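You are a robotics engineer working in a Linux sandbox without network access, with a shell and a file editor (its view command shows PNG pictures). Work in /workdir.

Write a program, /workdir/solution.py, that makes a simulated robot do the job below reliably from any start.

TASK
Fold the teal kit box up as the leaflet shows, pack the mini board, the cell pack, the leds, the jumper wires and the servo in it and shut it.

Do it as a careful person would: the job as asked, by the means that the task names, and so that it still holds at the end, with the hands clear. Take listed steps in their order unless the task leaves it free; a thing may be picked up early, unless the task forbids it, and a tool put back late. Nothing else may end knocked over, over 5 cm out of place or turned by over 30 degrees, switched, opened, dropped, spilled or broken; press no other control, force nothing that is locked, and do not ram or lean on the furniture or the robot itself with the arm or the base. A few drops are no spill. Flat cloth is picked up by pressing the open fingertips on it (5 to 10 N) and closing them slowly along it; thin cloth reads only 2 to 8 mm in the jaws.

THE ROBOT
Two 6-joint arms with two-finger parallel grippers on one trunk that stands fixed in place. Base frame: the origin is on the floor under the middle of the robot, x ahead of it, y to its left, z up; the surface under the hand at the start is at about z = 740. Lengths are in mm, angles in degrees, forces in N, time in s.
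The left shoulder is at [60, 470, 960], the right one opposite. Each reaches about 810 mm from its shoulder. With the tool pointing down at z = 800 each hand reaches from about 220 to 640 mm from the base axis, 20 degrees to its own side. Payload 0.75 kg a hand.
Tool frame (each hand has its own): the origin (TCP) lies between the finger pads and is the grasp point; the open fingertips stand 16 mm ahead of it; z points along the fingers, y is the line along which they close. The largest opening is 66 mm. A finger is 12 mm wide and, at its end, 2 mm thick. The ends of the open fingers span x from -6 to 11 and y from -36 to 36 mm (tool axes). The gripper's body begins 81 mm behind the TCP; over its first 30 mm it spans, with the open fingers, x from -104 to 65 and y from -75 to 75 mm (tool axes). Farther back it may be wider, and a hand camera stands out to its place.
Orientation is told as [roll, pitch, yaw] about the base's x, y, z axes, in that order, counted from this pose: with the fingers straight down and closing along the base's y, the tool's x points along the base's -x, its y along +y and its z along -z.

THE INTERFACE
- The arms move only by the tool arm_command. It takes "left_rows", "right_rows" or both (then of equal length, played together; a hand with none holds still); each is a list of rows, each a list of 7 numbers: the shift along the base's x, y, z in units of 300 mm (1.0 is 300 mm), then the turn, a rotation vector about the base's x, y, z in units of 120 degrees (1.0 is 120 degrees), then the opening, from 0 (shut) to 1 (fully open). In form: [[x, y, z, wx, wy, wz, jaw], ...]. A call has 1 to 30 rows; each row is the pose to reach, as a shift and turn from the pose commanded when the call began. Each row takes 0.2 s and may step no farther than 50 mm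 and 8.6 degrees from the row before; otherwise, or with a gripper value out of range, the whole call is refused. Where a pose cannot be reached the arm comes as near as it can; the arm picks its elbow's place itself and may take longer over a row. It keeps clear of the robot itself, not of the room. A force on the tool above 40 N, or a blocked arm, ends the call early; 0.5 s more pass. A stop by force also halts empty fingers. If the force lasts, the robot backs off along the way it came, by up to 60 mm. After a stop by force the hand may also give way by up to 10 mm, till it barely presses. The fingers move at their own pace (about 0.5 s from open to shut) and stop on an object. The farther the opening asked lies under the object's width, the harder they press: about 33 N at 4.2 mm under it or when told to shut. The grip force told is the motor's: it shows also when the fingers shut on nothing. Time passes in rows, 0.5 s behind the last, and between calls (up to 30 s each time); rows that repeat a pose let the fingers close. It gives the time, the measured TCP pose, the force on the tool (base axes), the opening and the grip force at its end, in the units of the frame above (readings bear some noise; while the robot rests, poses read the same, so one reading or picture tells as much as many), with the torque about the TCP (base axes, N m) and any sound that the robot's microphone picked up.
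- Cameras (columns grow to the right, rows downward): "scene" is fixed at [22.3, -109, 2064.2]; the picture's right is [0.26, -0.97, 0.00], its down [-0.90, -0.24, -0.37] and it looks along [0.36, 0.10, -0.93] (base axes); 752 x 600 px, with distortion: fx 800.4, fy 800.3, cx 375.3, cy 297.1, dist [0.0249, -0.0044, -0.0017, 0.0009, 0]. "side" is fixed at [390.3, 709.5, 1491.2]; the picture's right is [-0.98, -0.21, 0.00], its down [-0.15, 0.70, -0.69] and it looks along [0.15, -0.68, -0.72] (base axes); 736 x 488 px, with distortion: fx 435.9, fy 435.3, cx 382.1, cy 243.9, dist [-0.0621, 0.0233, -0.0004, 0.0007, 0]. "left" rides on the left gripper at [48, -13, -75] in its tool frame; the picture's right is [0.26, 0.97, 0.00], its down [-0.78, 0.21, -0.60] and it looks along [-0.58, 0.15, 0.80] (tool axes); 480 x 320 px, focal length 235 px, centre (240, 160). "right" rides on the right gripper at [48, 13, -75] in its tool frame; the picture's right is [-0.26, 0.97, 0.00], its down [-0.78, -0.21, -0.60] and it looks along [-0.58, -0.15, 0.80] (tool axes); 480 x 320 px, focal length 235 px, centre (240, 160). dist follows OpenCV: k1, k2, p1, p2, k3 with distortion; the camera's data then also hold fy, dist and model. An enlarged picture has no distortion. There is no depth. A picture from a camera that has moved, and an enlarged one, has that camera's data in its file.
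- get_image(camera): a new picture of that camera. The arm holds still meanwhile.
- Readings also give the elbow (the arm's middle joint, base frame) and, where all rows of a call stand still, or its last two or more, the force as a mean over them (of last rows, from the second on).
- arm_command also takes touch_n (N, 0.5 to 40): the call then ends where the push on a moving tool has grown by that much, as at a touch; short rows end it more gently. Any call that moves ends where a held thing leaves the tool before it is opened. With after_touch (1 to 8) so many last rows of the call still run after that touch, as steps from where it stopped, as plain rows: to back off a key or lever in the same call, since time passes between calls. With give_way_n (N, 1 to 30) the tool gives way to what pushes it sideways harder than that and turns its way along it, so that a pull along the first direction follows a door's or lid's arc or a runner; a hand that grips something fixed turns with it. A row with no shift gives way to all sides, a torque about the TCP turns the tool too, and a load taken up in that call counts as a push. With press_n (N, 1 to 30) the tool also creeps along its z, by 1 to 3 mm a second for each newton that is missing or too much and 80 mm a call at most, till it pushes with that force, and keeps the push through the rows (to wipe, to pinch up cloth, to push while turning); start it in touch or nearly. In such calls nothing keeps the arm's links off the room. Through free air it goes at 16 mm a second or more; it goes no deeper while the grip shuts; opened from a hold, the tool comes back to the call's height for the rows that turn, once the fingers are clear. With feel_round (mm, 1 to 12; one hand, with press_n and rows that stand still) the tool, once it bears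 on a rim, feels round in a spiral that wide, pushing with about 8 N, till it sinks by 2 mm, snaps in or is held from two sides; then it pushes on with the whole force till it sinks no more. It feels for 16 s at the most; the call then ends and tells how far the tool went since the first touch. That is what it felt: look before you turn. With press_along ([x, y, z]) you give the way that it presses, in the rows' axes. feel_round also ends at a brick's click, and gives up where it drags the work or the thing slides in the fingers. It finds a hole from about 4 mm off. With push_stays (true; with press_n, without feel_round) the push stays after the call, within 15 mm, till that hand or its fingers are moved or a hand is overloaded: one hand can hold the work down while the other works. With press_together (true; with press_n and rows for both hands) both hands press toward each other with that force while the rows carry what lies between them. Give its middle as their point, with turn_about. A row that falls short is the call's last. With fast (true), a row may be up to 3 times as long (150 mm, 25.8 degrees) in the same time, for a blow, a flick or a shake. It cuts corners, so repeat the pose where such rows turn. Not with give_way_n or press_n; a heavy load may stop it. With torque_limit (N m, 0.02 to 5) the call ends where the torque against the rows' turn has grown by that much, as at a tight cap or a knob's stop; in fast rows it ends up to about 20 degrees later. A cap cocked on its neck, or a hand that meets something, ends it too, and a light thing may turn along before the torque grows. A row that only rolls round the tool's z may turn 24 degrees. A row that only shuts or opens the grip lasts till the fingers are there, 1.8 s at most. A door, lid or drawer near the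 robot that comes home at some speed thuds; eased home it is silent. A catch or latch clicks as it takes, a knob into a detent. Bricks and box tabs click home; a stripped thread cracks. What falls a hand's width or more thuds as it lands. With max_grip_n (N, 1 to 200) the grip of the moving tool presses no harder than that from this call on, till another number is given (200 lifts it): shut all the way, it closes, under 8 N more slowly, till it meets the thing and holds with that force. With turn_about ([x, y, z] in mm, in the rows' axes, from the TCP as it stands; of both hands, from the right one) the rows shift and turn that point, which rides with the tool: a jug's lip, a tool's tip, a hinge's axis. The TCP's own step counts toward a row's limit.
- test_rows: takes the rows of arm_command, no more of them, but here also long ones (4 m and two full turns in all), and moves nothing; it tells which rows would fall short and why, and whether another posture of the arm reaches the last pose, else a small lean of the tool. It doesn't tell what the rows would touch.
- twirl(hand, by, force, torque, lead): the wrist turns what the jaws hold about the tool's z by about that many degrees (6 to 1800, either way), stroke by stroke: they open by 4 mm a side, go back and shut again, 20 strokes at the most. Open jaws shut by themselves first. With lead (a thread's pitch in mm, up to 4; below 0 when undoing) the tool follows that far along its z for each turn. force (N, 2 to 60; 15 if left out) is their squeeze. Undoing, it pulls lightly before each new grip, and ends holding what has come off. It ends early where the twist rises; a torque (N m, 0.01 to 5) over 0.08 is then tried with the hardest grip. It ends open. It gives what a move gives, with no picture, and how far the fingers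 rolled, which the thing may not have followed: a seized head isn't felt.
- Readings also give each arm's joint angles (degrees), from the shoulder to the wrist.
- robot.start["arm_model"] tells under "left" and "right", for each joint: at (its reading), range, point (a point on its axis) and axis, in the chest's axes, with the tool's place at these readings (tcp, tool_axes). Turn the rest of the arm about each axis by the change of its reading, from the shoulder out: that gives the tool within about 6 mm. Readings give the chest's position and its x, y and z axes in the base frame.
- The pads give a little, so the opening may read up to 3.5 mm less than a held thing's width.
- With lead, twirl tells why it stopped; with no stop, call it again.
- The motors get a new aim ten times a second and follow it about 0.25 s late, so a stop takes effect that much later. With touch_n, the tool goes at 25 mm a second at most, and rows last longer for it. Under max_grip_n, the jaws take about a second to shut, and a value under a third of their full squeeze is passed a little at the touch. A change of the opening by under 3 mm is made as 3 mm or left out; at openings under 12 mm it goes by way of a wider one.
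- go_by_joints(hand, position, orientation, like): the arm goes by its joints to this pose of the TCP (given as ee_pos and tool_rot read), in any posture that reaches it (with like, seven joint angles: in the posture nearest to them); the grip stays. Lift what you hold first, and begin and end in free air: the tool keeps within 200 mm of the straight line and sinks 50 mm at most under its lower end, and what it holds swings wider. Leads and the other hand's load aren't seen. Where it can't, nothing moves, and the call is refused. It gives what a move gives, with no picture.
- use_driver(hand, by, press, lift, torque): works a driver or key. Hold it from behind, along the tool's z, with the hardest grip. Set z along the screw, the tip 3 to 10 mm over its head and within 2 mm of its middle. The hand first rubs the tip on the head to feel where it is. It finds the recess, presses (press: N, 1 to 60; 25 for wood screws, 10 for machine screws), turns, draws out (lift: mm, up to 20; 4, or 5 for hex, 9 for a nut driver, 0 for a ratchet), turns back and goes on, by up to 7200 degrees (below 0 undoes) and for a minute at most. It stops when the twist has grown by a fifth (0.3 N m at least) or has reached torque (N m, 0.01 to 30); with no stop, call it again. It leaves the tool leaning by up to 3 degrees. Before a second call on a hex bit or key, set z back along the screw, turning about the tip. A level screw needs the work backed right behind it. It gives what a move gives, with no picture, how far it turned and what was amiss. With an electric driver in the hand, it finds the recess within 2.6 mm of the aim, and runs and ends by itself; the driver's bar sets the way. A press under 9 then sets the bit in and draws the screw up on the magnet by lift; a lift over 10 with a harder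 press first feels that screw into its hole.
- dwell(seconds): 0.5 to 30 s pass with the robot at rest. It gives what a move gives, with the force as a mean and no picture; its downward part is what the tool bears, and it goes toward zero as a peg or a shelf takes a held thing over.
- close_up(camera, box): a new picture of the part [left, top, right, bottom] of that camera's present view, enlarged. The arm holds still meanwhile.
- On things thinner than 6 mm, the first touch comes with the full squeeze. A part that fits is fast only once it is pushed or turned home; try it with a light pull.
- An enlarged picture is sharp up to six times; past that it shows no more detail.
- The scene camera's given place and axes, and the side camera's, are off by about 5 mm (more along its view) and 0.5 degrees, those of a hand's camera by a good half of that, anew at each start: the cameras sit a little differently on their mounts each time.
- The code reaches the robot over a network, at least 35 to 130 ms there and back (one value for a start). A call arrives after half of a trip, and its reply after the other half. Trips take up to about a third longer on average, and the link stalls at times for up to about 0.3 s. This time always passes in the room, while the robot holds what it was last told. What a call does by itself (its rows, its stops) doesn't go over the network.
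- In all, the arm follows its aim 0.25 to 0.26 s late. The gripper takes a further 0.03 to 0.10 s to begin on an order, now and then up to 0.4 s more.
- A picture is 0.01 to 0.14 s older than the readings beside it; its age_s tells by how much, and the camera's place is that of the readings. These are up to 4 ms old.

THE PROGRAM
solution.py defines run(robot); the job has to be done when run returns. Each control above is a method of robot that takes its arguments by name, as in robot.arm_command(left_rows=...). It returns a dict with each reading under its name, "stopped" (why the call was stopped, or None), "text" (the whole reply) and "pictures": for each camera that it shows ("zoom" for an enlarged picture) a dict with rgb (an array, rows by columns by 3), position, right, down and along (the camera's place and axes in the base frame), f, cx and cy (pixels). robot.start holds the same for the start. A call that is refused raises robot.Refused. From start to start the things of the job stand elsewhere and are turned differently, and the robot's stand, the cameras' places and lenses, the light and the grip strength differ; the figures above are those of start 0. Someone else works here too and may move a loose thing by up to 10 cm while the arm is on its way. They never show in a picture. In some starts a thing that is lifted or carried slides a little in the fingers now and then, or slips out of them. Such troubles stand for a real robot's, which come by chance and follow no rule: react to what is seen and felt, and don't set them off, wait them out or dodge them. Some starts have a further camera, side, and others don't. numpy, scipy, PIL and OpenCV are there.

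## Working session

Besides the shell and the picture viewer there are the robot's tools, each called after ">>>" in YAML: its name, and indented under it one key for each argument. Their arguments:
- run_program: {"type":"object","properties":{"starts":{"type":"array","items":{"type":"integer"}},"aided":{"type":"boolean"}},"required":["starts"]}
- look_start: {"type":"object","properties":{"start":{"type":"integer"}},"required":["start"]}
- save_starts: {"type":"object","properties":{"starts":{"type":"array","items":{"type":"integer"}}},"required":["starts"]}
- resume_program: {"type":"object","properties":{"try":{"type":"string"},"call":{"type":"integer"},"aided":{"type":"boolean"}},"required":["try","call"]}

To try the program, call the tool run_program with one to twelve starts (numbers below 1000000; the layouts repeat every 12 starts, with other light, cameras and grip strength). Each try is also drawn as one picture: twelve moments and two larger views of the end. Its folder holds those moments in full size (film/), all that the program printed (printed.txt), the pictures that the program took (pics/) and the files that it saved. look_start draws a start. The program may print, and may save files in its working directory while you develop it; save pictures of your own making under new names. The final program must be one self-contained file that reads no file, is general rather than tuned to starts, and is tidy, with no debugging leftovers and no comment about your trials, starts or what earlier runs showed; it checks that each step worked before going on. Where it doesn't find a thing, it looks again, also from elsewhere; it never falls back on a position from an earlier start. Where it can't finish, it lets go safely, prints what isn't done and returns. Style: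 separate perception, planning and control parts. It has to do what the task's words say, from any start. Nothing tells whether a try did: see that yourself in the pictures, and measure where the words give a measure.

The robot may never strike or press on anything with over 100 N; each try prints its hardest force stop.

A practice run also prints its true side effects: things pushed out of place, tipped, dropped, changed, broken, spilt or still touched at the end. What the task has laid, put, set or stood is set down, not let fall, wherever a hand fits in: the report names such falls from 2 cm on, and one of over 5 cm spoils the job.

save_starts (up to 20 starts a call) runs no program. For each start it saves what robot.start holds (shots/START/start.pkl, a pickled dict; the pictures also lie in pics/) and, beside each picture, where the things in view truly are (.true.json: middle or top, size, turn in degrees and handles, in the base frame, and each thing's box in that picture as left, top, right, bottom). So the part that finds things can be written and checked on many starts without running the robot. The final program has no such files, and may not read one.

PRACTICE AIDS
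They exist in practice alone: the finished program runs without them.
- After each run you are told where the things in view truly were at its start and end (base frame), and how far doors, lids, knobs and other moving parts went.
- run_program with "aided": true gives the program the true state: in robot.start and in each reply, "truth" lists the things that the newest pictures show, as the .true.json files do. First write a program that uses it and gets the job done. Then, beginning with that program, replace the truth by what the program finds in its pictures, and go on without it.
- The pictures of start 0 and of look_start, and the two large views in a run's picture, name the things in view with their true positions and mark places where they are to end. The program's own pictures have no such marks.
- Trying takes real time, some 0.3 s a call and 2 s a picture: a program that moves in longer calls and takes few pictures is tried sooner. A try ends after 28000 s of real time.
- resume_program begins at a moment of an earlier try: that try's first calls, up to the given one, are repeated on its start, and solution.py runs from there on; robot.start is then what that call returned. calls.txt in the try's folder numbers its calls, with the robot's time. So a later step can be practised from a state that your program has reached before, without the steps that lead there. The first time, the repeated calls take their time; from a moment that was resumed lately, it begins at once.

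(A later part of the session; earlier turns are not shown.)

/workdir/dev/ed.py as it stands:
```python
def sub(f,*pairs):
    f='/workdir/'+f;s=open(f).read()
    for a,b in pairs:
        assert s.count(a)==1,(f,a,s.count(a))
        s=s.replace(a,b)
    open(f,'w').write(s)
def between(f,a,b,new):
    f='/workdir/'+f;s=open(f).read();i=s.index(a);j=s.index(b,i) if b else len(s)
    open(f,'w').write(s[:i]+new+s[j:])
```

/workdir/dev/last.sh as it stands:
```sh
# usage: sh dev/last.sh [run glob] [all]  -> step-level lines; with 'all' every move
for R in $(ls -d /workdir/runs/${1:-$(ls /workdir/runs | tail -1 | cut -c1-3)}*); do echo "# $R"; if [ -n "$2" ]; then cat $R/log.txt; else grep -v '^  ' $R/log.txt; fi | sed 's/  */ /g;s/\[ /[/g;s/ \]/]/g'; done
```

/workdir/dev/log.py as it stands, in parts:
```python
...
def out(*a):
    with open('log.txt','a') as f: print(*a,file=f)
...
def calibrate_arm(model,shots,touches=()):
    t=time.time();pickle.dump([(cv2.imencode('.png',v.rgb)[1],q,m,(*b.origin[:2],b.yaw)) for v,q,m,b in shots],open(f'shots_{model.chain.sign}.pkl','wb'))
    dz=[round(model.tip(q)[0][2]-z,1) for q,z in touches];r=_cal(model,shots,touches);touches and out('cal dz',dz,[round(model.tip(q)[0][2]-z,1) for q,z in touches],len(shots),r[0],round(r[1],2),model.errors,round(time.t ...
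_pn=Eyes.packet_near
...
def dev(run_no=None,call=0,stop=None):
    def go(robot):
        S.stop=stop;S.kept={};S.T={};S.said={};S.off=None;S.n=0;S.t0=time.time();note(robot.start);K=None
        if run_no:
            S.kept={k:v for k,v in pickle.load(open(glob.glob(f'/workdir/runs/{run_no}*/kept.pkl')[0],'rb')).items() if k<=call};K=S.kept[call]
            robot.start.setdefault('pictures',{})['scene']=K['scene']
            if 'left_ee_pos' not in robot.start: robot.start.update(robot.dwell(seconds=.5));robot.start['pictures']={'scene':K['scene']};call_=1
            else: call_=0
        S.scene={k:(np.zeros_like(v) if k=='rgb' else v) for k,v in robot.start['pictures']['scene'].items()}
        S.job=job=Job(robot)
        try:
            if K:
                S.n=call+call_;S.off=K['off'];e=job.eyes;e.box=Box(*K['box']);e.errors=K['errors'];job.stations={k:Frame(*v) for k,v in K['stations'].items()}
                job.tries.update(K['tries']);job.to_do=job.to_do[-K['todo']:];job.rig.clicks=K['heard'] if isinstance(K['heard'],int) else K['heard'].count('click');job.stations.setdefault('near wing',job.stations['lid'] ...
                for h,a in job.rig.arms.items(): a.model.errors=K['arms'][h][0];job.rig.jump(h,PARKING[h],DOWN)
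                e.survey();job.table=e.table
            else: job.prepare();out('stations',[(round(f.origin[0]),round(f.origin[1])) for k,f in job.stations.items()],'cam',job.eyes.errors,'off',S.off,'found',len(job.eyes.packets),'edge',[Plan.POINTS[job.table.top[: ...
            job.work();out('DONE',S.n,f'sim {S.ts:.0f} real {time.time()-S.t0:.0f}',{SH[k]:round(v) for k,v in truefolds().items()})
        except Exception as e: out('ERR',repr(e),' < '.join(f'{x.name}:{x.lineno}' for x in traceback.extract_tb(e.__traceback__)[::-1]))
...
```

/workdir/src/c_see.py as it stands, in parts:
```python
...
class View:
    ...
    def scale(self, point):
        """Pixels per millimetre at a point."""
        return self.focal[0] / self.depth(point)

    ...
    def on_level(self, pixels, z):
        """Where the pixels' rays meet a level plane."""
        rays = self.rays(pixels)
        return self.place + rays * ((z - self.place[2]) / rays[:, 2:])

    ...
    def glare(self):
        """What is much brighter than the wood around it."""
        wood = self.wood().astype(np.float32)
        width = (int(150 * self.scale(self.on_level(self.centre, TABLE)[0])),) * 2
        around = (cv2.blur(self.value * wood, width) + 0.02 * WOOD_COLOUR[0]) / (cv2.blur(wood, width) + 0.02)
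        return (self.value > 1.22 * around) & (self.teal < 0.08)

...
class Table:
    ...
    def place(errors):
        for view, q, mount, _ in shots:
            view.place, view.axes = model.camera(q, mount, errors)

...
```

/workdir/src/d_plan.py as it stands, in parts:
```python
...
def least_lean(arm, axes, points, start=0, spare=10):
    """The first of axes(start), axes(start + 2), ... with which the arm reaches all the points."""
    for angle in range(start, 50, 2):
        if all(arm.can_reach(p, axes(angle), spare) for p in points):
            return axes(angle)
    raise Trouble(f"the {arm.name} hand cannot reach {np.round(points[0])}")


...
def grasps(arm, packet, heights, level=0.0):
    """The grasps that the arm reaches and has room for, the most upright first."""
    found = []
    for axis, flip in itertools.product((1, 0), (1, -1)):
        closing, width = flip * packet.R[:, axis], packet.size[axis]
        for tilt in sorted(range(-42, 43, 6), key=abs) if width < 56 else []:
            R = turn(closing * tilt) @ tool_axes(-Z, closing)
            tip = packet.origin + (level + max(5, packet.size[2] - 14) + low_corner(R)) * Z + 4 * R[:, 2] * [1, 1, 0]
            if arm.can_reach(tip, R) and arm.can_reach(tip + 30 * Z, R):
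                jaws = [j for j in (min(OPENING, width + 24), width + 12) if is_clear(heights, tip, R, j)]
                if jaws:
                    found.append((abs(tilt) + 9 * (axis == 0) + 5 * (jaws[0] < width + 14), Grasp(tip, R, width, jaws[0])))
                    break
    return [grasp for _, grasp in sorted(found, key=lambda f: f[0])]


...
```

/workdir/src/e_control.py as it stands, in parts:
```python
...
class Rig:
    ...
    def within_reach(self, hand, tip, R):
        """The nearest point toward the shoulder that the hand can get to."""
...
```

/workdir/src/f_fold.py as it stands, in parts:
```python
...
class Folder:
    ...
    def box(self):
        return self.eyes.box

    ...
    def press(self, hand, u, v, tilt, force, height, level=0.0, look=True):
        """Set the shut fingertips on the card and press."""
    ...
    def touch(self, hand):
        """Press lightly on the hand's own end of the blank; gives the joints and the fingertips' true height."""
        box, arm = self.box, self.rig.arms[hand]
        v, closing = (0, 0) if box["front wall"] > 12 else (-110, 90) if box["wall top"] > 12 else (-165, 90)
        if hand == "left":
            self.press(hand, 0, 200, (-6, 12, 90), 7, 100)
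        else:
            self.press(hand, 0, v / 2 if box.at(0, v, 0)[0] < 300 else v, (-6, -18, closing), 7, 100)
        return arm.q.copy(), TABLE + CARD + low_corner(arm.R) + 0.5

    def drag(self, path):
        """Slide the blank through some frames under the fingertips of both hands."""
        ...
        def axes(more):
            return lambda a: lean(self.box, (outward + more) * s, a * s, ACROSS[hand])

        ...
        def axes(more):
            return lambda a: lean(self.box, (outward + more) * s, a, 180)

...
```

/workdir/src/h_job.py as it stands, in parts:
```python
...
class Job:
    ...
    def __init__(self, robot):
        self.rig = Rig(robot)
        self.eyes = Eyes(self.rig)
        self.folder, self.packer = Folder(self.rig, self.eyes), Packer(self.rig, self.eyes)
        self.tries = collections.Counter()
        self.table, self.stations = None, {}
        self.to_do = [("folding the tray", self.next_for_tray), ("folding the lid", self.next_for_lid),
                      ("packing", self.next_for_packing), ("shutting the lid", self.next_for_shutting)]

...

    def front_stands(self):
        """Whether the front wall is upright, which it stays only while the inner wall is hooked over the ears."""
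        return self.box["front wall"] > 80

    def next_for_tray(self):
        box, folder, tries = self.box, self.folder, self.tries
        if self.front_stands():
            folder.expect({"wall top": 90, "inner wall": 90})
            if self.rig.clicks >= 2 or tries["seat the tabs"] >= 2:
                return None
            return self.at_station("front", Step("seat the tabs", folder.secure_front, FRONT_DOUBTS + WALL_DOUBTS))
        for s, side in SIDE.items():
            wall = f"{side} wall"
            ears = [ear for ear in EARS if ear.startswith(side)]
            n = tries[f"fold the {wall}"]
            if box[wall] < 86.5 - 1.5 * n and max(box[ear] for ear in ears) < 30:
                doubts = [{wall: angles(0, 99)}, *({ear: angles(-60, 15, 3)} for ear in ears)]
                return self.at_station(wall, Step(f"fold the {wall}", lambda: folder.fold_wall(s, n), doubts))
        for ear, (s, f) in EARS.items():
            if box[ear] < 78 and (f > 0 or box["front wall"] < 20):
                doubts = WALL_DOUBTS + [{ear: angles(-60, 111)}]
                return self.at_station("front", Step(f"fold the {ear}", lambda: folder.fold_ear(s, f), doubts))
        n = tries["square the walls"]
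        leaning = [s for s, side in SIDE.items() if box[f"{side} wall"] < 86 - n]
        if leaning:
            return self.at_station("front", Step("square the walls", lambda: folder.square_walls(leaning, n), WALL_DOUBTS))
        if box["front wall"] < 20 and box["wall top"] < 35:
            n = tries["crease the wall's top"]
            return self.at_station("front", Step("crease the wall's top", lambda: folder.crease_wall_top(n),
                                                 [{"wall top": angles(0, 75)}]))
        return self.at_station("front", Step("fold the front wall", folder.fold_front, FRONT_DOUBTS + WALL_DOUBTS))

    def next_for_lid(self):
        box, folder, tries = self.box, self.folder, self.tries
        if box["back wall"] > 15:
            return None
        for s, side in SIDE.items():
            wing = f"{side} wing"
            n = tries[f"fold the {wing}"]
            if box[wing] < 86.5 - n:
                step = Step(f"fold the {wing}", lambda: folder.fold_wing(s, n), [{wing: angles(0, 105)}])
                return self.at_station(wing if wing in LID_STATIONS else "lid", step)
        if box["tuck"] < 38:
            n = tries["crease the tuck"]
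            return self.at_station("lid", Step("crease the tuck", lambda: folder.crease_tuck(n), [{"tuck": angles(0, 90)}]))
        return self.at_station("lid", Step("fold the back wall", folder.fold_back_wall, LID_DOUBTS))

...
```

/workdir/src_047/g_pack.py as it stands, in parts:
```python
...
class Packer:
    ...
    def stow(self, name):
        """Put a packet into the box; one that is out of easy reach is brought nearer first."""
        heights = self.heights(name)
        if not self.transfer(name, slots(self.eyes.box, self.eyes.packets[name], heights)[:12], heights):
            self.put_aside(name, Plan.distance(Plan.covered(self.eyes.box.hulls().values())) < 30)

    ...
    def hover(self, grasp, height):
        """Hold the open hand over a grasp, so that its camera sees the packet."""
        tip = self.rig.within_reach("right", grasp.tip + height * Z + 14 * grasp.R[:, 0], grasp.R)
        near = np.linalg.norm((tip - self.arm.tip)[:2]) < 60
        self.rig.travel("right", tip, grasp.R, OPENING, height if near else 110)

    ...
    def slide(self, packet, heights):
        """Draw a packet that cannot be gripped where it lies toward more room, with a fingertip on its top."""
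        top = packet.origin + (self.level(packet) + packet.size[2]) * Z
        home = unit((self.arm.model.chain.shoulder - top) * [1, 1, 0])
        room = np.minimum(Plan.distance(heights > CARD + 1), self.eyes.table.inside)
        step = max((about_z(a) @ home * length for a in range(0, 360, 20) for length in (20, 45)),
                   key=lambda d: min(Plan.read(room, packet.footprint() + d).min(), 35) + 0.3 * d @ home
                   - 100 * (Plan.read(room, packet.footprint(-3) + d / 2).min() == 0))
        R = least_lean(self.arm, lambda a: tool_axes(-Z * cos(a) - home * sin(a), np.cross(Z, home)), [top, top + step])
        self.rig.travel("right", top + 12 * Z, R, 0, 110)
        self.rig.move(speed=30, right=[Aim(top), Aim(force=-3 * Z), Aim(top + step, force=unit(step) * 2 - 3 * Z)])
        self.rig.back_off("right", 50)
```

```bash
cd /workdir; python3 - <<'E'
import sys; sys.path.insert(0,'dev')
from ed import *
sub('src/d_plan.py',('range(-42, 43, 6)','range(-60, 61, 6)'),('range(start, 50, 2)','range(start, 60, 2)'))
sub('src/g_pack.py',('np.cross(Z, home)','np.cross(home, Z)'),
('''        tip = self.rig.within_reach("right", grasp.tip + height * Z + 14 * grasp.R[:, 0], grasp.R)
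''','''        tip = grasp.tip + 14 * grasp.R[:, 0] * [1, 1, 0] + height * grasp.R[:, 2] / grasp.R[2, 2]
        tip = self.rig.within_reach("right", tip, grasp.R)
'''))
sub('src/c_see.py',('''        width = (int(150 * self.scale(self.on_level(self.centre, TABLE)[0])),) * 2
''','''        width = (int(150 * self.focal[0] * max(-self.axes[2, 2], 0.5) / max(self.place[2] - TABLE, 60)),) * 2
'''))
between('src/f_fold.py','''        v, closing = (0, 0) if box["front wall"] > 12''','''        return arm.q.copy()''','''        if hand == "left":
            self.press(hand, 0, 200, (-6, 12, 90), 7, 100)
        else:       # in the middle of a flat panel, since a fingertip sticks in a crease
            v = next((v for v, bent in ((-174, max(box["front wall"], box["wall top"])), (-111, box["front wall"]))
                      if bent < 12 and box.at(0, v, 0)[0] > 290), 0)
            self.press(hand, 0, v, (-6, -18, 45 if v else 0), 7, 100)
''')
E
sh dev/last.sh 049_start131 | grep "==" | cut -c1-60 | tr '\n' ';'; echo; sh dev/last.sh 049_start121 | grep -E "==|look" | cut -c1-100 | sed 's/look.*err//; s/(sim.*//' | tr '\n' ';'
```

```text
== 70 put the leds aside (sim 79 real 51);== 85 put the cell pack aside (sim 100 real 62);== 100 put the mini board aside (sim 120 real 73);== 115 move the box for the near wall (sim 142 real 84);== 134 fold the near wall (sim 171 real 100);== 167 move the box for the far wall (sim 220 real 129);== 184 fold the far wall (sim 245 real 144);== 220 move the box for the near wall (sim 300 real 174);== 239 fold the near wall (sim 327 real 189);== 258 move the box for the front (sim 358 real 207);== 277 fold the near back ear (sim 385 real 222);== 293 fold the far back ear (sim 418 real 239);== 309 fold the near front ear (sim 452 real 256);==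 325 fold the far front ear (sim 485 real 273);== 341 square the walls (sim 519 real 290);== 360 crease the wall's top (sim 549 real 305);== 378 fold the front wall (sim 583 real 323);== 415 move the box for the near wing (sim 640 real 358);== 424 fold the near wing (sim 657 real 365);== 448 fold the far wing (sim 697 real 387);== 471 crease the tuck (sim 735 real 409);== 489 fold the back wall (sim 769 real 427);== 505 pack the leds (sim 803 real 449);== 520 pack the cell pack (sim 824 real 461);== 538 pack the leds (sim 851 real 478);== 556 pack the mini board (sim 876 real 494);== 574 pack the servo (sim 902 real 510);== 593 pack the jumper wires (sim 931 real 528);== 596 pack the jumper wires (sim 931 real 532);== 599 pack the jumper wires (sim 931 real 536);== 602 pack the jumper wires (sim 931 real 540);== 605 pack the jumper wires (sim 931 real 544);== 608 pack the jumper wires (sim 931 real 548);== 611 pack the jumper wires (sim 931 real 552);
== 70 put the mini board aside ;== 85 put the cell pack aside ;== 100 move the box for the near wall ;== 119 fold the near wall ;149  [-0.3 -0. 0.2] NW=85 nfe=-38 nbe=-39;== 151 move the box for the far wall ;== 172 move the box for the near wall ;== 191 fold the near wall ;208  [0.4 -0.4 0.5] NW=88 nfe=-38 nbe=-39;== 210 move the box for the far wall ;== 229 fold the far wall ;263  [0. 0.1 0.1] FAR=87 ffe=-38 fbe=-38;== 263 fold the near back ear ;279  [0. -0. 0.2] NW=82 FAR=87 nbe=90;== 279 fold the far back ear ;295  [0.5 -0.2 0.2] NW=83 FAR=83 fbe=86;== 295 fold the near front ear ;311  [0.5 -0.3 0.2] NW=79 FAR=83 nfe=86;== 311 fold the far front ear ;327  [0.2 -0.3 0.3] NW=79 FAR=80 ffe=87;== 327 square the walls ;346  [0.4 -0.1 0.3] NW=89 FAR=88;== 346 crease the wall's top ;364  [0.1 -0.2 0.4] WT=47;== 364 fold the front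 wall ;398  [0.4 -0.2 0.3] NW=89 FAR=90 FW=90 WT=90(88) IW=90;== 400 move the box for the near wing ;== 409 fold the near wing ;432  [-0.5 0.2 0.8] nwg=89;== 432 fold the far wing ;454  [-0.9 0.6 0.1] fwg=90;== 454 crease the tuck ;472  [-0.4 0.4 0.1] TK=45;== 472 fold the back wall ;486  [-0.4 -0.3 0.1] BW=29(-0) LID=-0(12);== 488 pack the leds ;== 506 pack the mini board ;== 524 pack the jumper wires ;== 542 pack the servo ;== 560 pack the cell pack ;== 578 shut the lid ;602  [-1.1 0.4 0.3] fbe=85(90) BW=89 LID=92(94);
```

```bash
cd /workdir; python3 - <<'E'
import sys; sys.path.insert(0,'dev')
from ed import *
sub('src/h_job.py',
('''            if box[wall] < 86.5 - 1.5 * n and max(box[ear] for ear in ears) < 30:
''','''            if not self.stands(wall, 85.5 - n):
'''),
('''            if box[wing] < 86.5 - n:
''','''            if not self.stands(wing, 86.5 - n):
'''),
('''    def front_stands(self):
''','''    def stands(self, panel, least):
        """Whether a panel is folded far enough. One that has passed before may since have been pushed back a little."""
        if self.box[panel] < (68 if panel in self.passed else least):
            return False
        self.passed.add(panel)
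        return True

    def front_stands(self):
'''),
('''        self.tries = collections.Counter()
''','''        self.tries, self.passed = collections.Counter(), set()
'''))
sub('dev/log.py',("job.tries.update(K['tries']);","job.tries.update(K['tries']);job.passed={n for n in PANELS if e.box[n]>68 and any('ear' in k for k in K['tries'])};"),
("out('cal dz',dz,[round(model.tip(q)[0][2]-z,1) for q,z in touches],","out('cal dz',*dz,"))
E
cat > solution.py <<'E'
import sys; sys.path.insert(0,'/workdir/dev')
from log import dev
run=dev('049_start131',593)
E
```

```text
(no output)
```

>>> resume_program:
  try: "049_start131"
  call: 593
  aided: true

```text
start 131: the program ran to its end; ended at 1025 s after 63 calls; force stops 0; side effects: none; picture: runs/050_start131/film.png
truly, at the start (base frame, mm): teal kit box middle [472.0, 147.0, 741.0], turned -18.0 degrees; mini board middle [519.0, -233.0, 748.0], turned 2.0 degrees; teal kit box inside top [473.0, 148.0, 743.0], turned -18.0 degrees; cell pack middle [499.0, -135.0, 748.0], turned 92.0 degrees; leds middle [392.0, -205.0, 748.0], turned 14.0 degrees; jumper wires middle [671.0, -125.0, 748.0], turned 53.0 degrees; servo middle [617.0, -213.0, 749.0], turned 166.0 degrees; teal kit box left front ear middle [324.0, 83.0, 741.0], turned to -0.0 degrees (shut 90.0, open 0.0); teal kit box front wall middle [437.0, 42.0, 741.0], turned to -0.0 degrees (shut 90.0, open 0.0); teal kit box wall top middle [427.0, 11.0, 741.0], turned to -0.0 degrees (shut 90.0, open 0.0); teal kit box left side middle [358.0, 185.0, 741.0], turned to 0.0 degrees (shut 90.0, open 0.0); teal kit box inner wall middle [417.0, -19.0, 741.0], turned to -0.0 degrees (shut 90.0, open 0.0); teal kit box left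 back ear middle [392.0, 287.0, 741.0], turned to 0.0 degrees (shut 90.0, open 0.0); teal kit box right front ear middle [553.0, 7.0, 741.0], turned to -0.0 degrees (shut 90.0, open 0.0); teal kit box back wall middle [508.0, 252.0, 741.0], turned to -0.0 degrees (shut 90.0, open 0.0); teal kit box right side middle [587.0, 109.0, 741.0], turned to -0.0 degrees (shut 90.0, open 0.0)
truly, at the end (base frame, mm): teal kit box middle [395.0, -123.0, 741.0], turned -1.0 degrees; mini board middle [357.0, -87.0, 751.0], turned 89.0 degrees; teal kit box inside top [395.0, -121.0, 743.0], turned -1.0 degrees; cell pack middle [439.0, -153.0, 751.0], turned -90.0 degrees; leds middle [399.0, -156.0, 751.0], turned 88.0 degrees; jumper wires middle [404.0, -85.0, 751.0], turned 90.0 degrees; servo middle [351.0, -158.0, 752.0], turned 91.0 degrees; purple keycap middle [395.0, 542.0, 746.0], turned -92.0 degrees; green keycap middle [395.0, 592.0, 746.0], turned -88.0 degrees; orange keycap middle [395.0, 492.0, 746.0], turned -87.0 degrees; blue keycap middle [447.0, 542.0, 746.0], turned -94.0 degrees; white keycap middle [447.0, 592.0, 746.0], turned -96.0 degrees; red keycap middle [447.0, 492.0, 746.0], turned -90.0 degrees; yellow keycap middle [499.0, 542.0, 746.0], turned -83.0 degrees; pink keycap middle [499.0, 592.0, 746.0], turned -89.0 degrees; keypad case middle [495.0, 712.0, 757.0], turned -90.0 degrees
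truly, parts that move: teal kit box left front ear turns from 90 (shut) to 0 (open) degrees: -0 at the start, -78.4 to 170.4 on the way, 89.6 at the end; teal kit box front wall turns from 90 (shut) to 0 (open) degrees: -0 at the start, -0 to 90.4 on the way, 89.5 at the end; teal kit box wall top turns from 90 (shut) to 0 (open) degrees: -0 at the start, -0.2 to 97.6 on the way, 88.8 at the end; teal kit box left side turns from 90 (shut) to 0 (open) degrees: 0 at the start, 0 to 161.7 on the way, 89.6 at the end; teal kit box inner wall turns from 90 (shut) to 0 (open) degrees: -0 at the start, -1.1 to 109.4 on the way, 90.6 at the end; teal kit box left back ear turns from 90 (shut) to 0 (open) degrees: 0 at the start, -78.8 to 169 on the way, 89.5 at the end; teal kit box right front ear turns from 90 (shut) to 0 (open) degrees: -0 at the start, -78.8 to 170.5 on the way, 89.6 at the end; teal kit box back wall turns from 90 (shut) to 0 (open) degrees: -0 at the start, -0.1 to 90.4 on the way, 87.9 at the end
```

```bash
cd /workdir; sh dev/last.sh "" all | cut -c1-150 | awk '/shut the lid/{p=1} !p || /^[^ ]/'
```

```text
# /workdir/runs/050_start131
== 599 pack the jumper wires (sim 934 real 5)
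 600 hover:35 R 229,-55,59 e -6,1,-5 F -7,-2,3 | box(396,-125,0 y0 t0) FAR=89 ffe=90 fbe=89 WT=88 IW=91 FW=90 BW=28 
 hand sees jumper wires [-1.3 2.2] 0 [70. 30. 16.]
 602 carry:70 R 275,3,9 e -1,1,1 F -10,-4,4 | fwg=89 
 603 carry:71 R 277,4,8 e -1,2,0 F -8,-3,2 | 
 604 carry:72 R 278,3,9 e -0,2,0 F -7,-3,4 w28.5 | 
 605 carry:75 R 142,-82,77 e -1,-0,-6 F 7,3,-3 w28.5 | nfe=90 NW=90 
 606 set_down:89 R 144,-82,18 e 1,-0,-0 F -5,-0,2 w28.5 | 
 607 set_down:91 R 143,-82,9 e 0,-0,0 F -6,-2,4 w28.5 | 
 608 set_down:92 R 143,-81,8 e 1,-0,-1 F -7,-1,3 | 
 609 set_down:93 R 142,-130,46 e -1,-2,-4 F 6,1,-4 | 
 610 take:98 R 144,-130,165 e 1,-3,-5 F -1,-1,-3 | 
 612 look [404.2 -124.6] 0.4 q0.91 err [-0. 0. 0.8] 
== 614 pack the jumper wires (sim 958 real 18)
 615 hover:35 R 141,-105,95 e -5,-1,-7 F -6,-4,1 | 
 hand sees jumper wires [-3.6 1.3] 2 [70. 30. 16.]
 617 carry:70 R 142,-88,3 e -1,-0,-2 F 1,0,2 | 
 618 carry:71 R 142,-89,3 e -2,-1,-4 F -9,-4,3 | box(394,-124,0 y0 t0) 
 619 carry:72 R 143,-88,5 e -1,-0,-2 F -5,-3,2 w28.5 | 
 620 carry:75 R 5,36,76 e -4,-1,-5 F 5,4,-2 w28.5 | nbe=89 
 621 look [402.7 -124.2] -0.1 q0.92 err [0.5 -0.6 0.2] 
 622 set_down:89 R 5,37,15 e -5,0,-3 F 1,1,2 w28.5 | 
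 623 set_down:91 R 9,37,7 e -3,1,-1 F -7,-7,5 w28.5 | 
 624 set_down:92 R 11,36,6 e -1,-1,-2 F -4,-3,2 | 
 625 set_down:93 R 8,35,64 e -2,-2,-6 F -1,0,-3 | 
 626 hover:35 R 8,20,78 e -2,-2,-5 F 6,7,-1 | 
 hand sees jumper wires [-1.2 4.3] 1 [70. 30. 16.]
 628 take:98 R 9,21,164 e -1,-2,-6 F -0,0,-3 | 
 630 look [402.5 -124.2] -0.2 q0.91 err [0.3 -0.6 0.2] 
== 632 shut the lid (sim 983 real 33)
656 look [403. -122.9] -0.7 q0.90 err [-0.2 -0.3 0.7] BW=88 LID=92(94)
DONE 656 sim 1024 real 59 {'FAR': 90, 'ffe': 90, 'fbe': 90, 'WT': 89, 'IW': 91, 'FW': 90, 'BW': 88, 'fwg': 88, 'nfe': 90, 'NW': 90, 'nbe': 90, 'TK': 8
```

```bash
cd /workdir; sed -i 's/self.eyes.box.hulls().values())) < 30)/self.eyes.box.hulls().values())) < 45)/' src/g_pack.py; cat > solution.py <<'E'
import sys; sys.path.insert(0,'/workdir/dev')
from log import dev
run=dev()
E
cat > dev/brief.sh <<'E'
# one short paragraph per run: steps taken more than once, troubles, end state
for R in $(ls -d /workdir/runs/${1:-$(ls /workdir/runs | tail -1 | cut -c1-3)}*); do echo "# $(basename $R) $(grep '^==' $R/log.txt | sed -E 's/^== [0-9]+ //; s/ \(sim.*//' | sort | uniq -c | awk '$1>1{$1=$1"x"; printf "%s; ",$0}')"
grep -E '^(!!|ERR|DONE)' $R/log.txt | sed "s/[{}']//g; s/: /=/g" | cut -c1-200 | uniq -c | sed 's/^ *1 //'; done
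E
```

```text
(no output)
```

>>> run_program:
  starts: [132,133,134,135,136,137,138,139,140,141,142,143]
  aided: true

```text
start 132: the program ran to its end; ended at 924 s after 607 calls; force stops 0; side effects: none; picture: runs/051_start132/film.png
truly, at the start (base frame, mm): teal kit box middle [443.0, 68.0, 741.0], turned 9.0 degrees; mini board middle [384.0, -216.0, 748.0], turned -107.0 degrees; teal kit box inside top [443.0, 70.0, 743.0], turned 9.0 degrees; cell pack middle [647.0, -316.0, 748.0], turned -90.0 degrees; leds middle [450.0, -325.0, 748.0], turned -126.0 degrees; jumper wires middle [676.0, -205.0, 748.0], turned 17.0 degrees; servo middle [485.0, -204.0, 749.0], turned 90.0 degrees; teal kit box left side middle [324.0, 50.0, 741.0], turned to 0.0 degrees (shut 90.0, open 0.0); teal kit box left back ear middle [308.0, 156.0, 741.0], turned to 0.0 degrees (shut 90.0, open 0.0); teal kit box back wall middle [426.0, 178.0, 741.0], turned to -0.0 degrees (shut 90.0, open 0.0); teal kit box inner wall middle [470.0, -105.0, 741.0], turned to -0.0 degrees (shut 90.0, open 0.0); teal kit box left front ear middle [340.0, -56.0, 741.0], turned to -0.0 degrees (shut 90.0, open 0.0); teal kit box front wall middle [460.0, -41.0, 741.0], turned to -0.0 degrees (shut 90.0, open 0.0); teal kit box left lid wing middle [302.0, 269.0, 741.0], turned to 0.0 degrees (shut 90.0, open 0.0); teal kit box wall top middle [465.0, -73.0, 741.0], turned to -0.0 degrees (shut 90.0, open 0.0); teal kit box lid middle [410.0, 282.0, 741.0], turned to 0.0 degrees (shut 90.0, open 0.0)
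truly, at the end (base frame, mm): teal kit box middle [404.0, -124.0, 741.0], turned 0.0 degrees; mini board middle [365.0, -92.0, 751.0], turned -90.0 degrees; teal kit box inside top [404.0, -123.0, 743.0], turned 0.0 degrees; cell pack middle [451.0, -154.0, 751.0], turned -90.0 degrees; leds middle [404.0, -161.0, 751.0], turned -91.0 degrees; jumper wires middle [416.0, -92.0, 751.0], turned 90.0 degrees; servo middle [360.0, -162.0, 752.0], turned -90.0 degrees; green keycap middle [395.0, 542.0, 746.0], turned -88.0 degrees; purple keycap middle [395.0, 492.0, 746.0], turned -92.0 degrees; white keycap middle [447.0, 542.0, 746.0], turned -96.0 degrees; orange keycap middle [395.0, 442.0, 746.0], turned -87.0 degrees; blue keycap middle [447.0, 492.0, 746.0], turned -94.0 degrees; red keycap middle [447.0, 442.0, 746.0], turned -90.0 degrees; pink keycap middle [499.0, 542.0, 746.0], turned -89.0 degrees; keypad case middle [495.0, 662.0, 757.0], turned -90.0 degrees; yellow keycap middle [499.0, 492.0, 746.0], turned -83.0 degrees
truly, parts that move: teal kit box left side turns from 90 (shut) to 0 (open) degrees: 0 at the start, 0 to 161.7 on the way, 89.6 at the end; teal kit box left back ear turns from 90 (shut) to 0 (open) degrees: 0 at the start, -78.8 to 165.5 on the way, 89.6 at the end; teal kit box back wall turns from 90 (shut) to 0 (open) degrees: -0 at the start, -0.1 to 90.4 on the way, 87.9 at the end; teal kit box inner wall turns from 90 (shut) to 0 (open) degrees: -0 at the start, -0 to 108 on the way, 91.4 at the end; teal kit box left front ear turns from 90 (shut) to 0 (open) degrees: -0 at the start, -77.9 to 166.8 on the way, 89.6 at the end; teal kit box front wall turns from 90 (shut) to 0 (open) degrees: -0 at the start, -0.1 to 90.6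 on the way, 89.6 at the end; teal kit box left lid wing turns from 90 (shut) to 0 (open) degrees: 0 at the start, -0.3 to 172 on the way, 88.5 at the end; teal kit box wall top turns from 90 (shut) to 0 (open) degrees: -0 at the start, -0.1 to 97.8 on the way, 89 at the end
put the mini board aside: the mini board is not in the fingers

start 133: the program ran to its end; ended at 882 s after 575 calls; force stops 0; side effects: none; picture: runs/051_start133/film.png
truly, at the start (base frame, mm): teal kit box middle [393.0, 57.0, 741.0], turned 0.0 degrees; mini board middle [374.0, -249.0, 748.0], turned 89.0 degrees; teal kit box inside top [393.0, 58.0, 743.0], turned 0.0 degrees; cell pack middle [541.0, -192.0, 748.0], turned -86.0 degrees; leds middle [306.0, -263.0, 748.0], turned -120.0 degrees; jumper wires middle [489.0, -269.0, 748.0], turned -23.0 degrees; servo middle [565.0, -290.0, 749.0], turned 101.0 degrees; teal kit box left side middle [272.0, 58.0, 741.0], turned to 0.0 degrees (shut 90.0, open 0.0); teal kit box left front ear middle [271.0, -50.0, 741.0], turned to -0.0 degrees (shut 90.0, open 0.0); teal kit box inner wall middle [391.0, -118.0, 741.0], turned to -0.0 degrees (shut 90.0, open 0.0); teal kit box left back ear middle [273.0, 165.0, 741.0], turned to 0.0 degrees (shut 90.0, open 0.0); teal kit box front wall middle [392.0, -54.0, 741.0], turned to -0.0 degrees (shut 90.0, open 0.0); teal kit box wall top middle [392.0, -87.0, 741.0], turned to -0.0 degrees (shut 90.0, open 0.0); teal kit box back wall middle [394.0, 167.0, 741.0], turned to -0.0 degrees (shut 90.0, open 0.0); teal kit box right side middle [513.0, 56.0, 741.0], turned to -0.0 degrees (shut 90.0, open 0.0); teal kit box right front ear middle [512.0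, -52.0, 741.0], turned to -0.0 degrees (shut 90.0, open 0.0)
truly, at the end (base frame, mm): teal kit box middle [408.0, -122.0, 741.0], turned 1.0 degrees; mini board middle [369.0, -90.0, 751.0], turned 91.0 degrees; teal kit box inside top [408.0, -120.0, 743.0], turned 1.0 degrees; cell pack middle [456.0, -153.0, 751.0], turned -89.0 degrees; leds middle [409.0, -159.0, 751.0], turned -90.0 degrees; jumper wires middle [420.0, -92.0, 751.0], turned -89.0 degrees; servo middle [364.0, -159.0, 752.0], turned 91.0 degrees; purple keycap middle [295.0, 492.0, 746.0], turned -92.0 degrees; blue keycap middle [347.0, 492.0, 746.0], turned -94.0 degrees; orange keycap middle [295.0, 442.0, 746.0], turned -87.0 degrees; yellow keycap middle [399.0, 492.0, 746.0], turned -83.0 degrees; red keycap middle [347.0, 442.0, 746.0], turned -90.0 degrees; brass knob middle [465.0, 522.0, 748.0], turned -90.0 degrees; brass knob middle [465.0, 462.0, 748.0], turned -90.0 degrees; teal kit box wall top middle [409.0, -200.0, 800.0], turned to 87.9 degrees (shut 90.0, open 0.0); teal kit box left front ear middle [347.0, -201.0, 771.0], turned to 89.6 degrees (shut 90.0, open 0.0)
truly, parts that move: teal kit box left side turns from 90 (shut) to 0 (open) degrees: 0 at the start, 0 to 161.4 on the way, 89.7 at the end; teal kit box left front ear turns from 90 (shut) to 0 (open) degrees: -0 at the start, -78.1 to 166.5 on the way, 89.6 at the end; teal kit box inner wall turns from 90 (shut) to 0 (open) degrees: -0 at the start, -0.9 to 109.3 on the way, 92.4 at the end; teal kit box left back ear turns from 90 (shut) to 0 (open) degrees: 0 at the start, -78 to 166.4 on the way, 89.6 at the end; teal kit box front wall turns from 90 (shut) to 0 (open) degrees: -0 at the start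, -0 to 90.5 on the way, 89.6 at the end; teal kit box wall top turns from 90 (shut) to 0 (open) degrees: -0 at the start, -0.2 to 98 on the way, 87.9 at the end; teal kit box back wall turns from 90 (shut) to 0 (open) degrees: -0 at the start, -0.1 to 90.4 on the way, 87.9 at the end; teal kit box right side turns from 90 (shut) to 0 (open) degrees: -0 at the start, -0 to 161.4 on the way, 89.1 at the end
put the cell pack aside: the cell pack is not in the fingers

start 134: the program ran to its end; ended at 884 s after 549 calls; force stops 0; side effects: none; picture: runs/051_start134/film.png
truly, at the start (base frame, mm): teal kit box middle [349.0, 37.0, 741.0], turned -27.0 degrees; mini board middle [294.0, -330.0, 748.0], turned -123.0 degrees; teal kit box inside top [349.0, 39.0, 743.0], turned -27.0 degrees; cell pack middle [311.0, -251.0, 748.0], turned 6.0 degrees; leds middle [389.0, -261.0, 748.0], turned -54.0 degrees; jumper wires middle [439.0, -334.0, 748.0], turned 14.0 degrees; servo middle [602.0, -218.0, 749.0], turned -34.0 degrees; teal kit box front wall middle [299.0, -62.0, 741.0], turned to -0.0 degrees (shut 90.0, open 0.0); teal kit box wall top middle [284.0, -91.0, 741.0], turned to -0.0 degrees (shut 90.0, open 0.0); teal kit box left front ear middle [193.0, -5.0, 741.0], turned to -0.0 degrees (shut 90.0, open 0.0); teal kit box inner wall middle [270.0, -119.0, 741.0], turned to -0.0 degrees (shut 90.0, open 0.0); teal kit box left side middle [241.0, 91.0, 741.0], turned to 0.0 degrees (shut 90.0, open 0.0); teal kit box right front ear middle [408.0, -113.0, 741.0], turned to -0.0 degrees (shut 90.0, open 0.0); teal kit box right side middle [456.0, -17.0, 741.0], turned to -0.0 degrees (shut 90.0, open 0.0); teal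 kit box back wall middle [398.0, 136.0, 741.0], turned to -0.0 degrees (shut 90.0, open 0.0); teal kit box left back ear middle [289.0, 188.0, 741.0], turned to 0.0 degrees (shut 90.0, open 0.0)
truly, at the end (base frame, mm): teal kit box middle [400.0, -125.0, 741.0], turned -1.0 degrees; mini board middle [363.0, -95.0, 751.0], turned -91.0 degrees; teal kit box inside top [400.0, -124.0, 743.0], turned -1.0 degrees; cell pack middle [445.0, -155.0, 751.0], turned 89.0 degrees; leds middle [402.0, -158.0, 751.0], turned 89.0 degrees; jumper wires middle [414.0, -89.0, 751.0], turned 89.0 degrees; servo middle [354.0, -160.0, 752.0], turned -91.0 degrees; green keycap middle [295.0, 542.0, 746.0], turned -88.0 degrees; white keycap middle [347.0, 543.0, 746.0], turned -96.0 degrees; purple keycap middle [295.0, 492.0, 746.0], turned -92.0 degrees; blue keycap middle [347.0, 493.0, 746.0], turned -94.0 degrees; pink keycap middle [399.0, 542.0, 746.0], turned -89.0 degrees; yellow keycap middle [399.0, 493.0, 746.0], turned -83.0 degrees; keypad case middle [395.0, 663.0, 757.0], turned -90.0 degrees; orange keycap middle [295.0, 443.0, 746.0], turned -87.0 degrees; red keycap middle [347.0, 443.0, 746.0], turned -90.0 degrees
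truly, parts that move: teal kit box front wall turns from 90 (shut) to 0 (open) degrees: -0 at the start, -0 to 90.5 on the way, 89.5 at the end; teal kit box wall top turns from 90 (shut) to 0 (open) degrees: -0 at the start, -0.1 to 98.1 on the way, 89.2 at the end; teal kit box left front ear turns from 90 (shut) to 0 (open) degrees: -0 at the start, -78.8 to 165.2 on the way, 89.6 at the end; teal kit box inner wall turns from 90 (shut) to 0 (open) degrees: -0 at the start, -0 to 109.7 on the way, 90.1 at the end; teal kit box left side turns from 90 (shut) to 0 (open) degrees: 0 at the start, 0 to 161.8 on the way, 89.7 at the end; teal kit box right front ear turns from 90 (shut) to 0 (open) degrees: -0 at the start, -78.3 to 167.3 on the way, 89.6 at the end; teal kit box right side turns from 90 (shut) to 0 (open) degrees: -0 at the start, -0 to 161.5 on the way, 89.2 at the end; teal kit box back wall turns from 90 (shut) to 0 (open) degrees: -0 at the start, -0.1 to 90.4 on the way, 88 at the end

start 135: the program ran to its end; ended at 903 s after 587 calls; force stops 1, the hardest at 40 N; side effects: none; picture: runs/051_start135/film.png
truly, at the start (base frame, mm): teal kit box middle [418.0, -10.0, 741.0], turned 15.0 degrees; mini board middle [305.0, -261.0, 748.0], turned -114.0 degrees; teal kit box inside top [418.0, -8.0, 743.0], turned 15.0 degrees; cell pack middle [378.0, -361.0, 748.0], turned 47.0 degrees; leds middle [527.0, -285.0, 748.0], turned 68.0 degrees; jumper wires middle [276.0, -380.0, 748.0], turned -96.0 degrees; servo middle [467.0, -368.0, 749.0], turned 82.0 degrees; teal kit box left side middle [301.0, -40.0, 741.0], turned to 0.0 degrees (shut 90.0, open 0.0); teal kit box left back ear middle [275.0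, 64.0, 741.0], turned to 0.0 degrees (shut 90.0, open 0.0); teal kit box left front ear middle [329.0, -144.0, 741.0], turned to -0.0 degrees (shut 90.0, open 0.0); teal kit box back wall middle [390.0, 97.0, 741.0], turned to -0.0 degrees (shut 90.0, open 0.0); teal kit box left lid wing middle [257.0, 175.0, 741.0], turned to 0.0 degrees (shut 90.0, open 0.0); teal kit box front wall middle [446.0, -117.0, 741.0], turned to -0.0 degrees (shut 90.0, open 0.0); teal kit box wall top middle [454.0, -149.0, 741.0], turned to -0.0 degrees (shut 90.0, open 0.0); teal kit box lid middle [364.0, 199.0, 741.0], turned to 0.0 degrees (shut 90.0, open 0.0); teal kit box inner wall middle [462.0, -179.0, 741.0], turned to -0.0 degrees (shut 90.0, open 0.0)
truly, at the end (base frame, mm): teal kit box middle [405.0, -115.0, 741.0], turned 0.0 degrees; mini board middle [367.0, -82.0, 751.0], turned 91.0 degrees; teal kit box inside top [405.0, -114.0, 743.0], turned 0.0 degrees; cell pack middle [453.0, -146.0, 751.0], turned 90.0 degrees; leds middle [407.0, -149.0, 751.0], turned 90.0 degrees; jumper wires middle [418.0, -83.0, 751.0], turned -90.0 degrees; servo middle [358.0, -151.0, 752.0], turned 89.0 degrees; keypad case middle [395.0, 563.0, 757.0], turned -90.0 degrees; green keycap middle [295.0, 442.0, 746.0], turned -88.0 degrees; white keycap middle [347.0, 443.0, 746.0], turned -96.0 degrees; pink keycap middle [399.0, 442.0, 746.0], turned -89.0 degrees; purple keycap middle [295.0, 392.0, 746.0], turned -92.0 degrees; blue keycap middle [347.0, 393.0, 746.0], turned -94.0 degrees; yellow keycap middle [399.0, 393.0, 746.0], turned -83.0 degrees; switch holder middle [345.0, 738.0, 747.0], turned -90.0 degrees; brass knob middle [465.0, 422.0, 748.0], turned -90.0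 degrees
truly, parts that move: teal kit box left side turns from 90 (shut) to 0 (open) degrees: 0 at the start, 0 to 161.6 on the way, 89.3 at the end; teal kit box left back ear turns from 90 (shut) to 0 (open) degrees: 0 at the start, -78.7 to 167 on the way, 89.6 at the end; teal kit box left front ear turns from 90 (shut) to 0 (open) degrees: -0 at the start, -78.7 to 166.1 on the way, 89.6 at the end; teal kit box back wall turns from 90 (shut) to 0 (open) degrees: -0 at the start, -0.1 to 90.4 on the way, 87.9 at the end; teal kit box left lid wing turns from 90 (shut) to 0 (open) degrees: 0 at the start, 0 to 172 on the way, 88.3 at the end; teal kit box front wall turns from 90 (shut) to 0 (open) degrees: -0 at the start, -0.1 to 90.5 on the way, 89.6 at the end; teal kit box wall top turns from 90 (shut) to 0 (open) degrees: -0 at the start, -0.3 to 98 on the way, 91.3 at the end; teal kit box lid turns from 90 (shut) to 0 (open) degrees: 0 at the start, -0.1 to 94.5 on the way, 94.5 at the end
fold the front wall: stopped in row 9 (right hand): the force on the tool passed its limit at 40 N (the readings are from after the stop); the commanded pose is now the measured one
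pack the cell pack: the cell pack is not in the fingers

start 136: the program ran to its end; ended at 737 s after 443 calls; force stops 1, the hardest at 40 N; side effects: none; picture: runs/051_start136/film.png
truly, at the start (base frame, mm): teal kit box middle [438.0, 108.0, 741.0], turned 13.0 degrees; mini board middle [393.0, -211.0, 748.0], turned -26.0 degrees; teal kit box inside top [437.0, 110.0, 743.0], turned 13.0 degrees; cell pack middle [513.0, -192.0, 748.0], turned -170.0 degrees; leds middle [639.0, -224.0, 748.0], turned 82.0 degrees; jumper wires middle [629.0, -72.0, 748.0], turned -138.0 degrees; servo middle [306.0, -224.0, 749.0], turned -157.0 degrees; teal kit box left side middle [320.0, 81.0, 741.0], turned to 0.0 degrees (shut 90.0, open 0.0); teal kit box left front ear middle [346.0, -24.0, 741.0], turned to -0.0 degrees (shut 90.0, open 0.0); teal kit box front wall middle [463.0, 1.0, 741.0], turned to -0.0 degrees (shut 90.0, open 0.0); teal kit box left back ear middle [296.0, 185.0, 741.0], turned to 0.0 degrees (shut 90.0, open 0.0); teal kit box wall top middle [471.0, -31.0, 741.0], turned to -0.0 degrees (shut 90.0, open 0.0); teal kit box inner wall middle [478.0, -62.0, 741.0], turned to -0.0 degrees (shut 90.0, open 0.0); teal kit box back wall middle [412.0, 216.0, 741.0], turned to -0.0 degrees (shut 90.0, open 0.0); teal kit box right side middle [555.0, 136.0, 741.0], turned to -0.0 degrees (shut 90.0, open 0.0); teal kit box right front ear middle [580.0, 32.0, 741.0], turned to -0.0 degrees (shut 90.0, open 0.0)
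truly, at the end (base frame, mm): teal kit box middle [389.0, 8.0, 742.0], turned 2.0 degrees; mini board middle [391.0, -275.0, 748.0], turned 0.0 degrees; teal kit box inside top [389.0, 10.0, 743.0], turned 2.0 degrees; cell pack middle [533.0, -230.0, 748.0], turned 179.0 degrees; leds middle [639.0, -224.0, 748.0], turned 82.0 degrees; jumper wires middle [571.0, -293.0, 748.0], turned 178.0 degrees; servo middle [298.0, -260.0, 749.0], turned 179.0 degrees; purple keycap middle [345.0, 542.0, 746.0], turned -92.0 degrees; green keycap middle [345.0, 592.0, 746.0], turned -88.0 degrees; orange keycap middle [345.0, 492.0, 746.0], turned -87.0 degrees; blue keycap middle [397.0, 542.0, 746.0], turned -94.0 degrees; white keycap middle [397.0, 592.0, 746.0], turned -96.0 degrees; red keycap middle [397.0, 492.0, 746.0], turned -90.0 degrees; yellow keycap middle [449.0, 542.0, 746.0], turned -83.0 degrees; pink keycap middle [449.0, 592.0, 746.0], turned -89.0 degrees; brass knob middle [515.0, 572.0, 748.0], turned -90.0 degrees
truly, parts that move: teal kit box left side turns from 90 (shut) to 0 (open) degrees: 0 at the start, 0 to 161.7 on the way, 86.5 at the end; teal kit box left front ear turns from 90 (shut) to 0 (open) degrees: -0 at the start, -78.8 to 166.8 on the way, 86.7 at the end; teal kit box front wall turns from 90 (shut) to 0 (open) degrees: -0 at the start, -0.1 to 0.1 on the way, -0 at the end; teal kit box left back ear turns from 90 (shut) to 0 (open) degrees: 0 at the start, -78.8 to 165.4 on the way, 85.8 at the end; teal kit box wall top turns from 90 (shut) to 0 (open) degrees: -0 at the start, -0.1 to 73.8 on the way, 53.8 at the end; teal kit box inner wall turns from 90 (shut) to 0 (open) degrees: -0 at the start, -0.6 to 14.7 on the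 way, 1 at the end; teal kit box back wall turns from 90 (shut) to 0 (open) degrees: -0 at the start, -0.1 to 0.2 on the way, 0 at the end; teal kit box right side turns from 90 (shut) to 0 (open) degrees: -0 at the start, -0 to 161.7 on the way, 88.7 at the end
fold the front wall: stopped in row 8 (right hand): the force on the tool passed its limit at 40 N (the readings are from after the stop); the commanded pose is now the measured one

start 137: the program ran to its end; ended at 922 s after 578 calls; force stops 0; side effects: none; picture: runs/051_start137/film.png
truly, at the start (base frame, mm): teal kit box middle [484.0, 54.0, 741.0], turned -9.0 degrees; mini board middle [351.0, -266.0, 748.0], turned 45.0 degrees; teal kit box inside top [485.0, 56.0, 743.0], turned -9.0 degrees; cell pack middle [464.0, -201.0, 748.0], turned 157.0 degrees; leds middle [620.0, -281.0, 748.0], turned 96.0 degrees; jumper wires middle [469.0, -364.0, 748.0], turned 36.0 degrees; servo middle [512.0, -283.0, 749.0], turned -125.0 degrees; teal kit box left side middle [365.0, 73.0, 741.0], turned to 0.0 degrees (shut 90.0, open 0.0); teal kit box left front ear middle [349.0, -34.0, 741.0], turned to -0.0 degrees (shut 90.0, open 0.0); teal kit box left back ear middle [381.0, 179.0, 741.0], turned to 0.0 degrees (shut 90.0, open 0.0); teal kit box front wall middle [468.0, -55.0, 741.0], turned to -0.0 degrees (shut 90.0, open 0.0); teal kit box wall top middle [463.0, -87.0, 741.0], turned to -0.0 degrees (shut 90.0, open 0.0); teal kit box back wall middle [501.0, 164.0, 741.0], turned to -0.0 degrees (shut 90.0, open 0.0); teal kit box inner wall middle [458.0, -119.0, 741.0], turned to -0.0 degrees (shut 90.0, open 0.0); teal kit box left lid wing middle [409.0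, 288.0, 741.0], turned to 0.0 degrees (shut 90.0, open 0.0); teal kit box right side middle [604.0, 36.0, 741.0], turned to -0.0 degrees (shut 90.0, open 0.0)
truly, at the end (base frame, mm): teal kit box middle [406.0, -121.0, 741.0], turned 0.0 degrees; mini board middle [369.0, -91.0, 751.0], turned 91.0 degrees; teal kit box inside top [406.0, -119.0, 743.0], turned 0.0 degrees; cell pack middle [456.0, -154.0, 751.0], turned -88.0 degrees; leds middle [411.0, -155.0, 751.0], turned 90.0 degrees; jumper wires middle [419.0, -88.0, 751.0], turned 91.0 degrees; servo middle [364.0, -157.0, 752.0], turned -89.0 degrees; white keycap middle [397.0, 493.0, 746.0], turned -96.0 degrees; purple keycap middle [345.0, 442.0, 746.0], turned -92.0 degrees; keypad case middle [445.0, 613.0, 757.0], turned -90.0 degrees; blue keycap middle [397.0, 443.0, 746.0], turned -94.0 degrees; pink keycap middle [449.0, 492.0, 746.0], turned -89.0 degrees; orange keycap middle [345.0, 393.0, 746.0], turned -87.0 degrees; yellow keycap middle [449.0, 443.0, 746.0], turned -83.0 degrees; red keycap middle [397.0, 393.0, 746.0], turned -90.0 degrees; brass knob middle [515.0, 472.0, 748.0], turned -90.0 degrees
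truly, parts that move: teal kit box left side turns from 90 (shut) to 0 (open) degrees: 0 at the start, 0 to 161.7 on the way, 89.2 at the end; teal kit box left front ear turns from 90 (shut) to 0 (open) degrees: -0 at the start, -78.8 to 169.4 on the way, 89.6 at the end; teal kit box left back ear turns from 90 (shut) to 0 (open) degrees: 0 at the start, -78.8 to 165.7 on the way, 90 at the end; teal kit box front wall turns from 90 (shut) to 0 (open) degrees: -0 at the start, -0 to 90.5 on the way, 89.5 at the end; teal kit box wall top turns from 90 (shut) to 0 (open) degrees: -0 at the start, -0.1 to 97.9 on the way, 88.3 at the end; teal kit box back wall turns from 90 (shut) to 0 (open) degrees: -0 at the start, -0.1 to 90.4 on the way, 87.9 at the end; teal kit box inner wall turns from 90 (shut) to 0 (open) degrees: -0 at the start, -0 to 110.3 on the way, 91 at the end; teal kit box left lid wing turns from 90 (shut) to 0 (open) degrees: 0 at the start, 0 to 172 on the way, 88.8 at the end

start 138: the program ran to its end; ended at 903 s after 567 calls; force stops 1, the hardest at 40 N; side effects: none; picture: runs/051_start138/film.png
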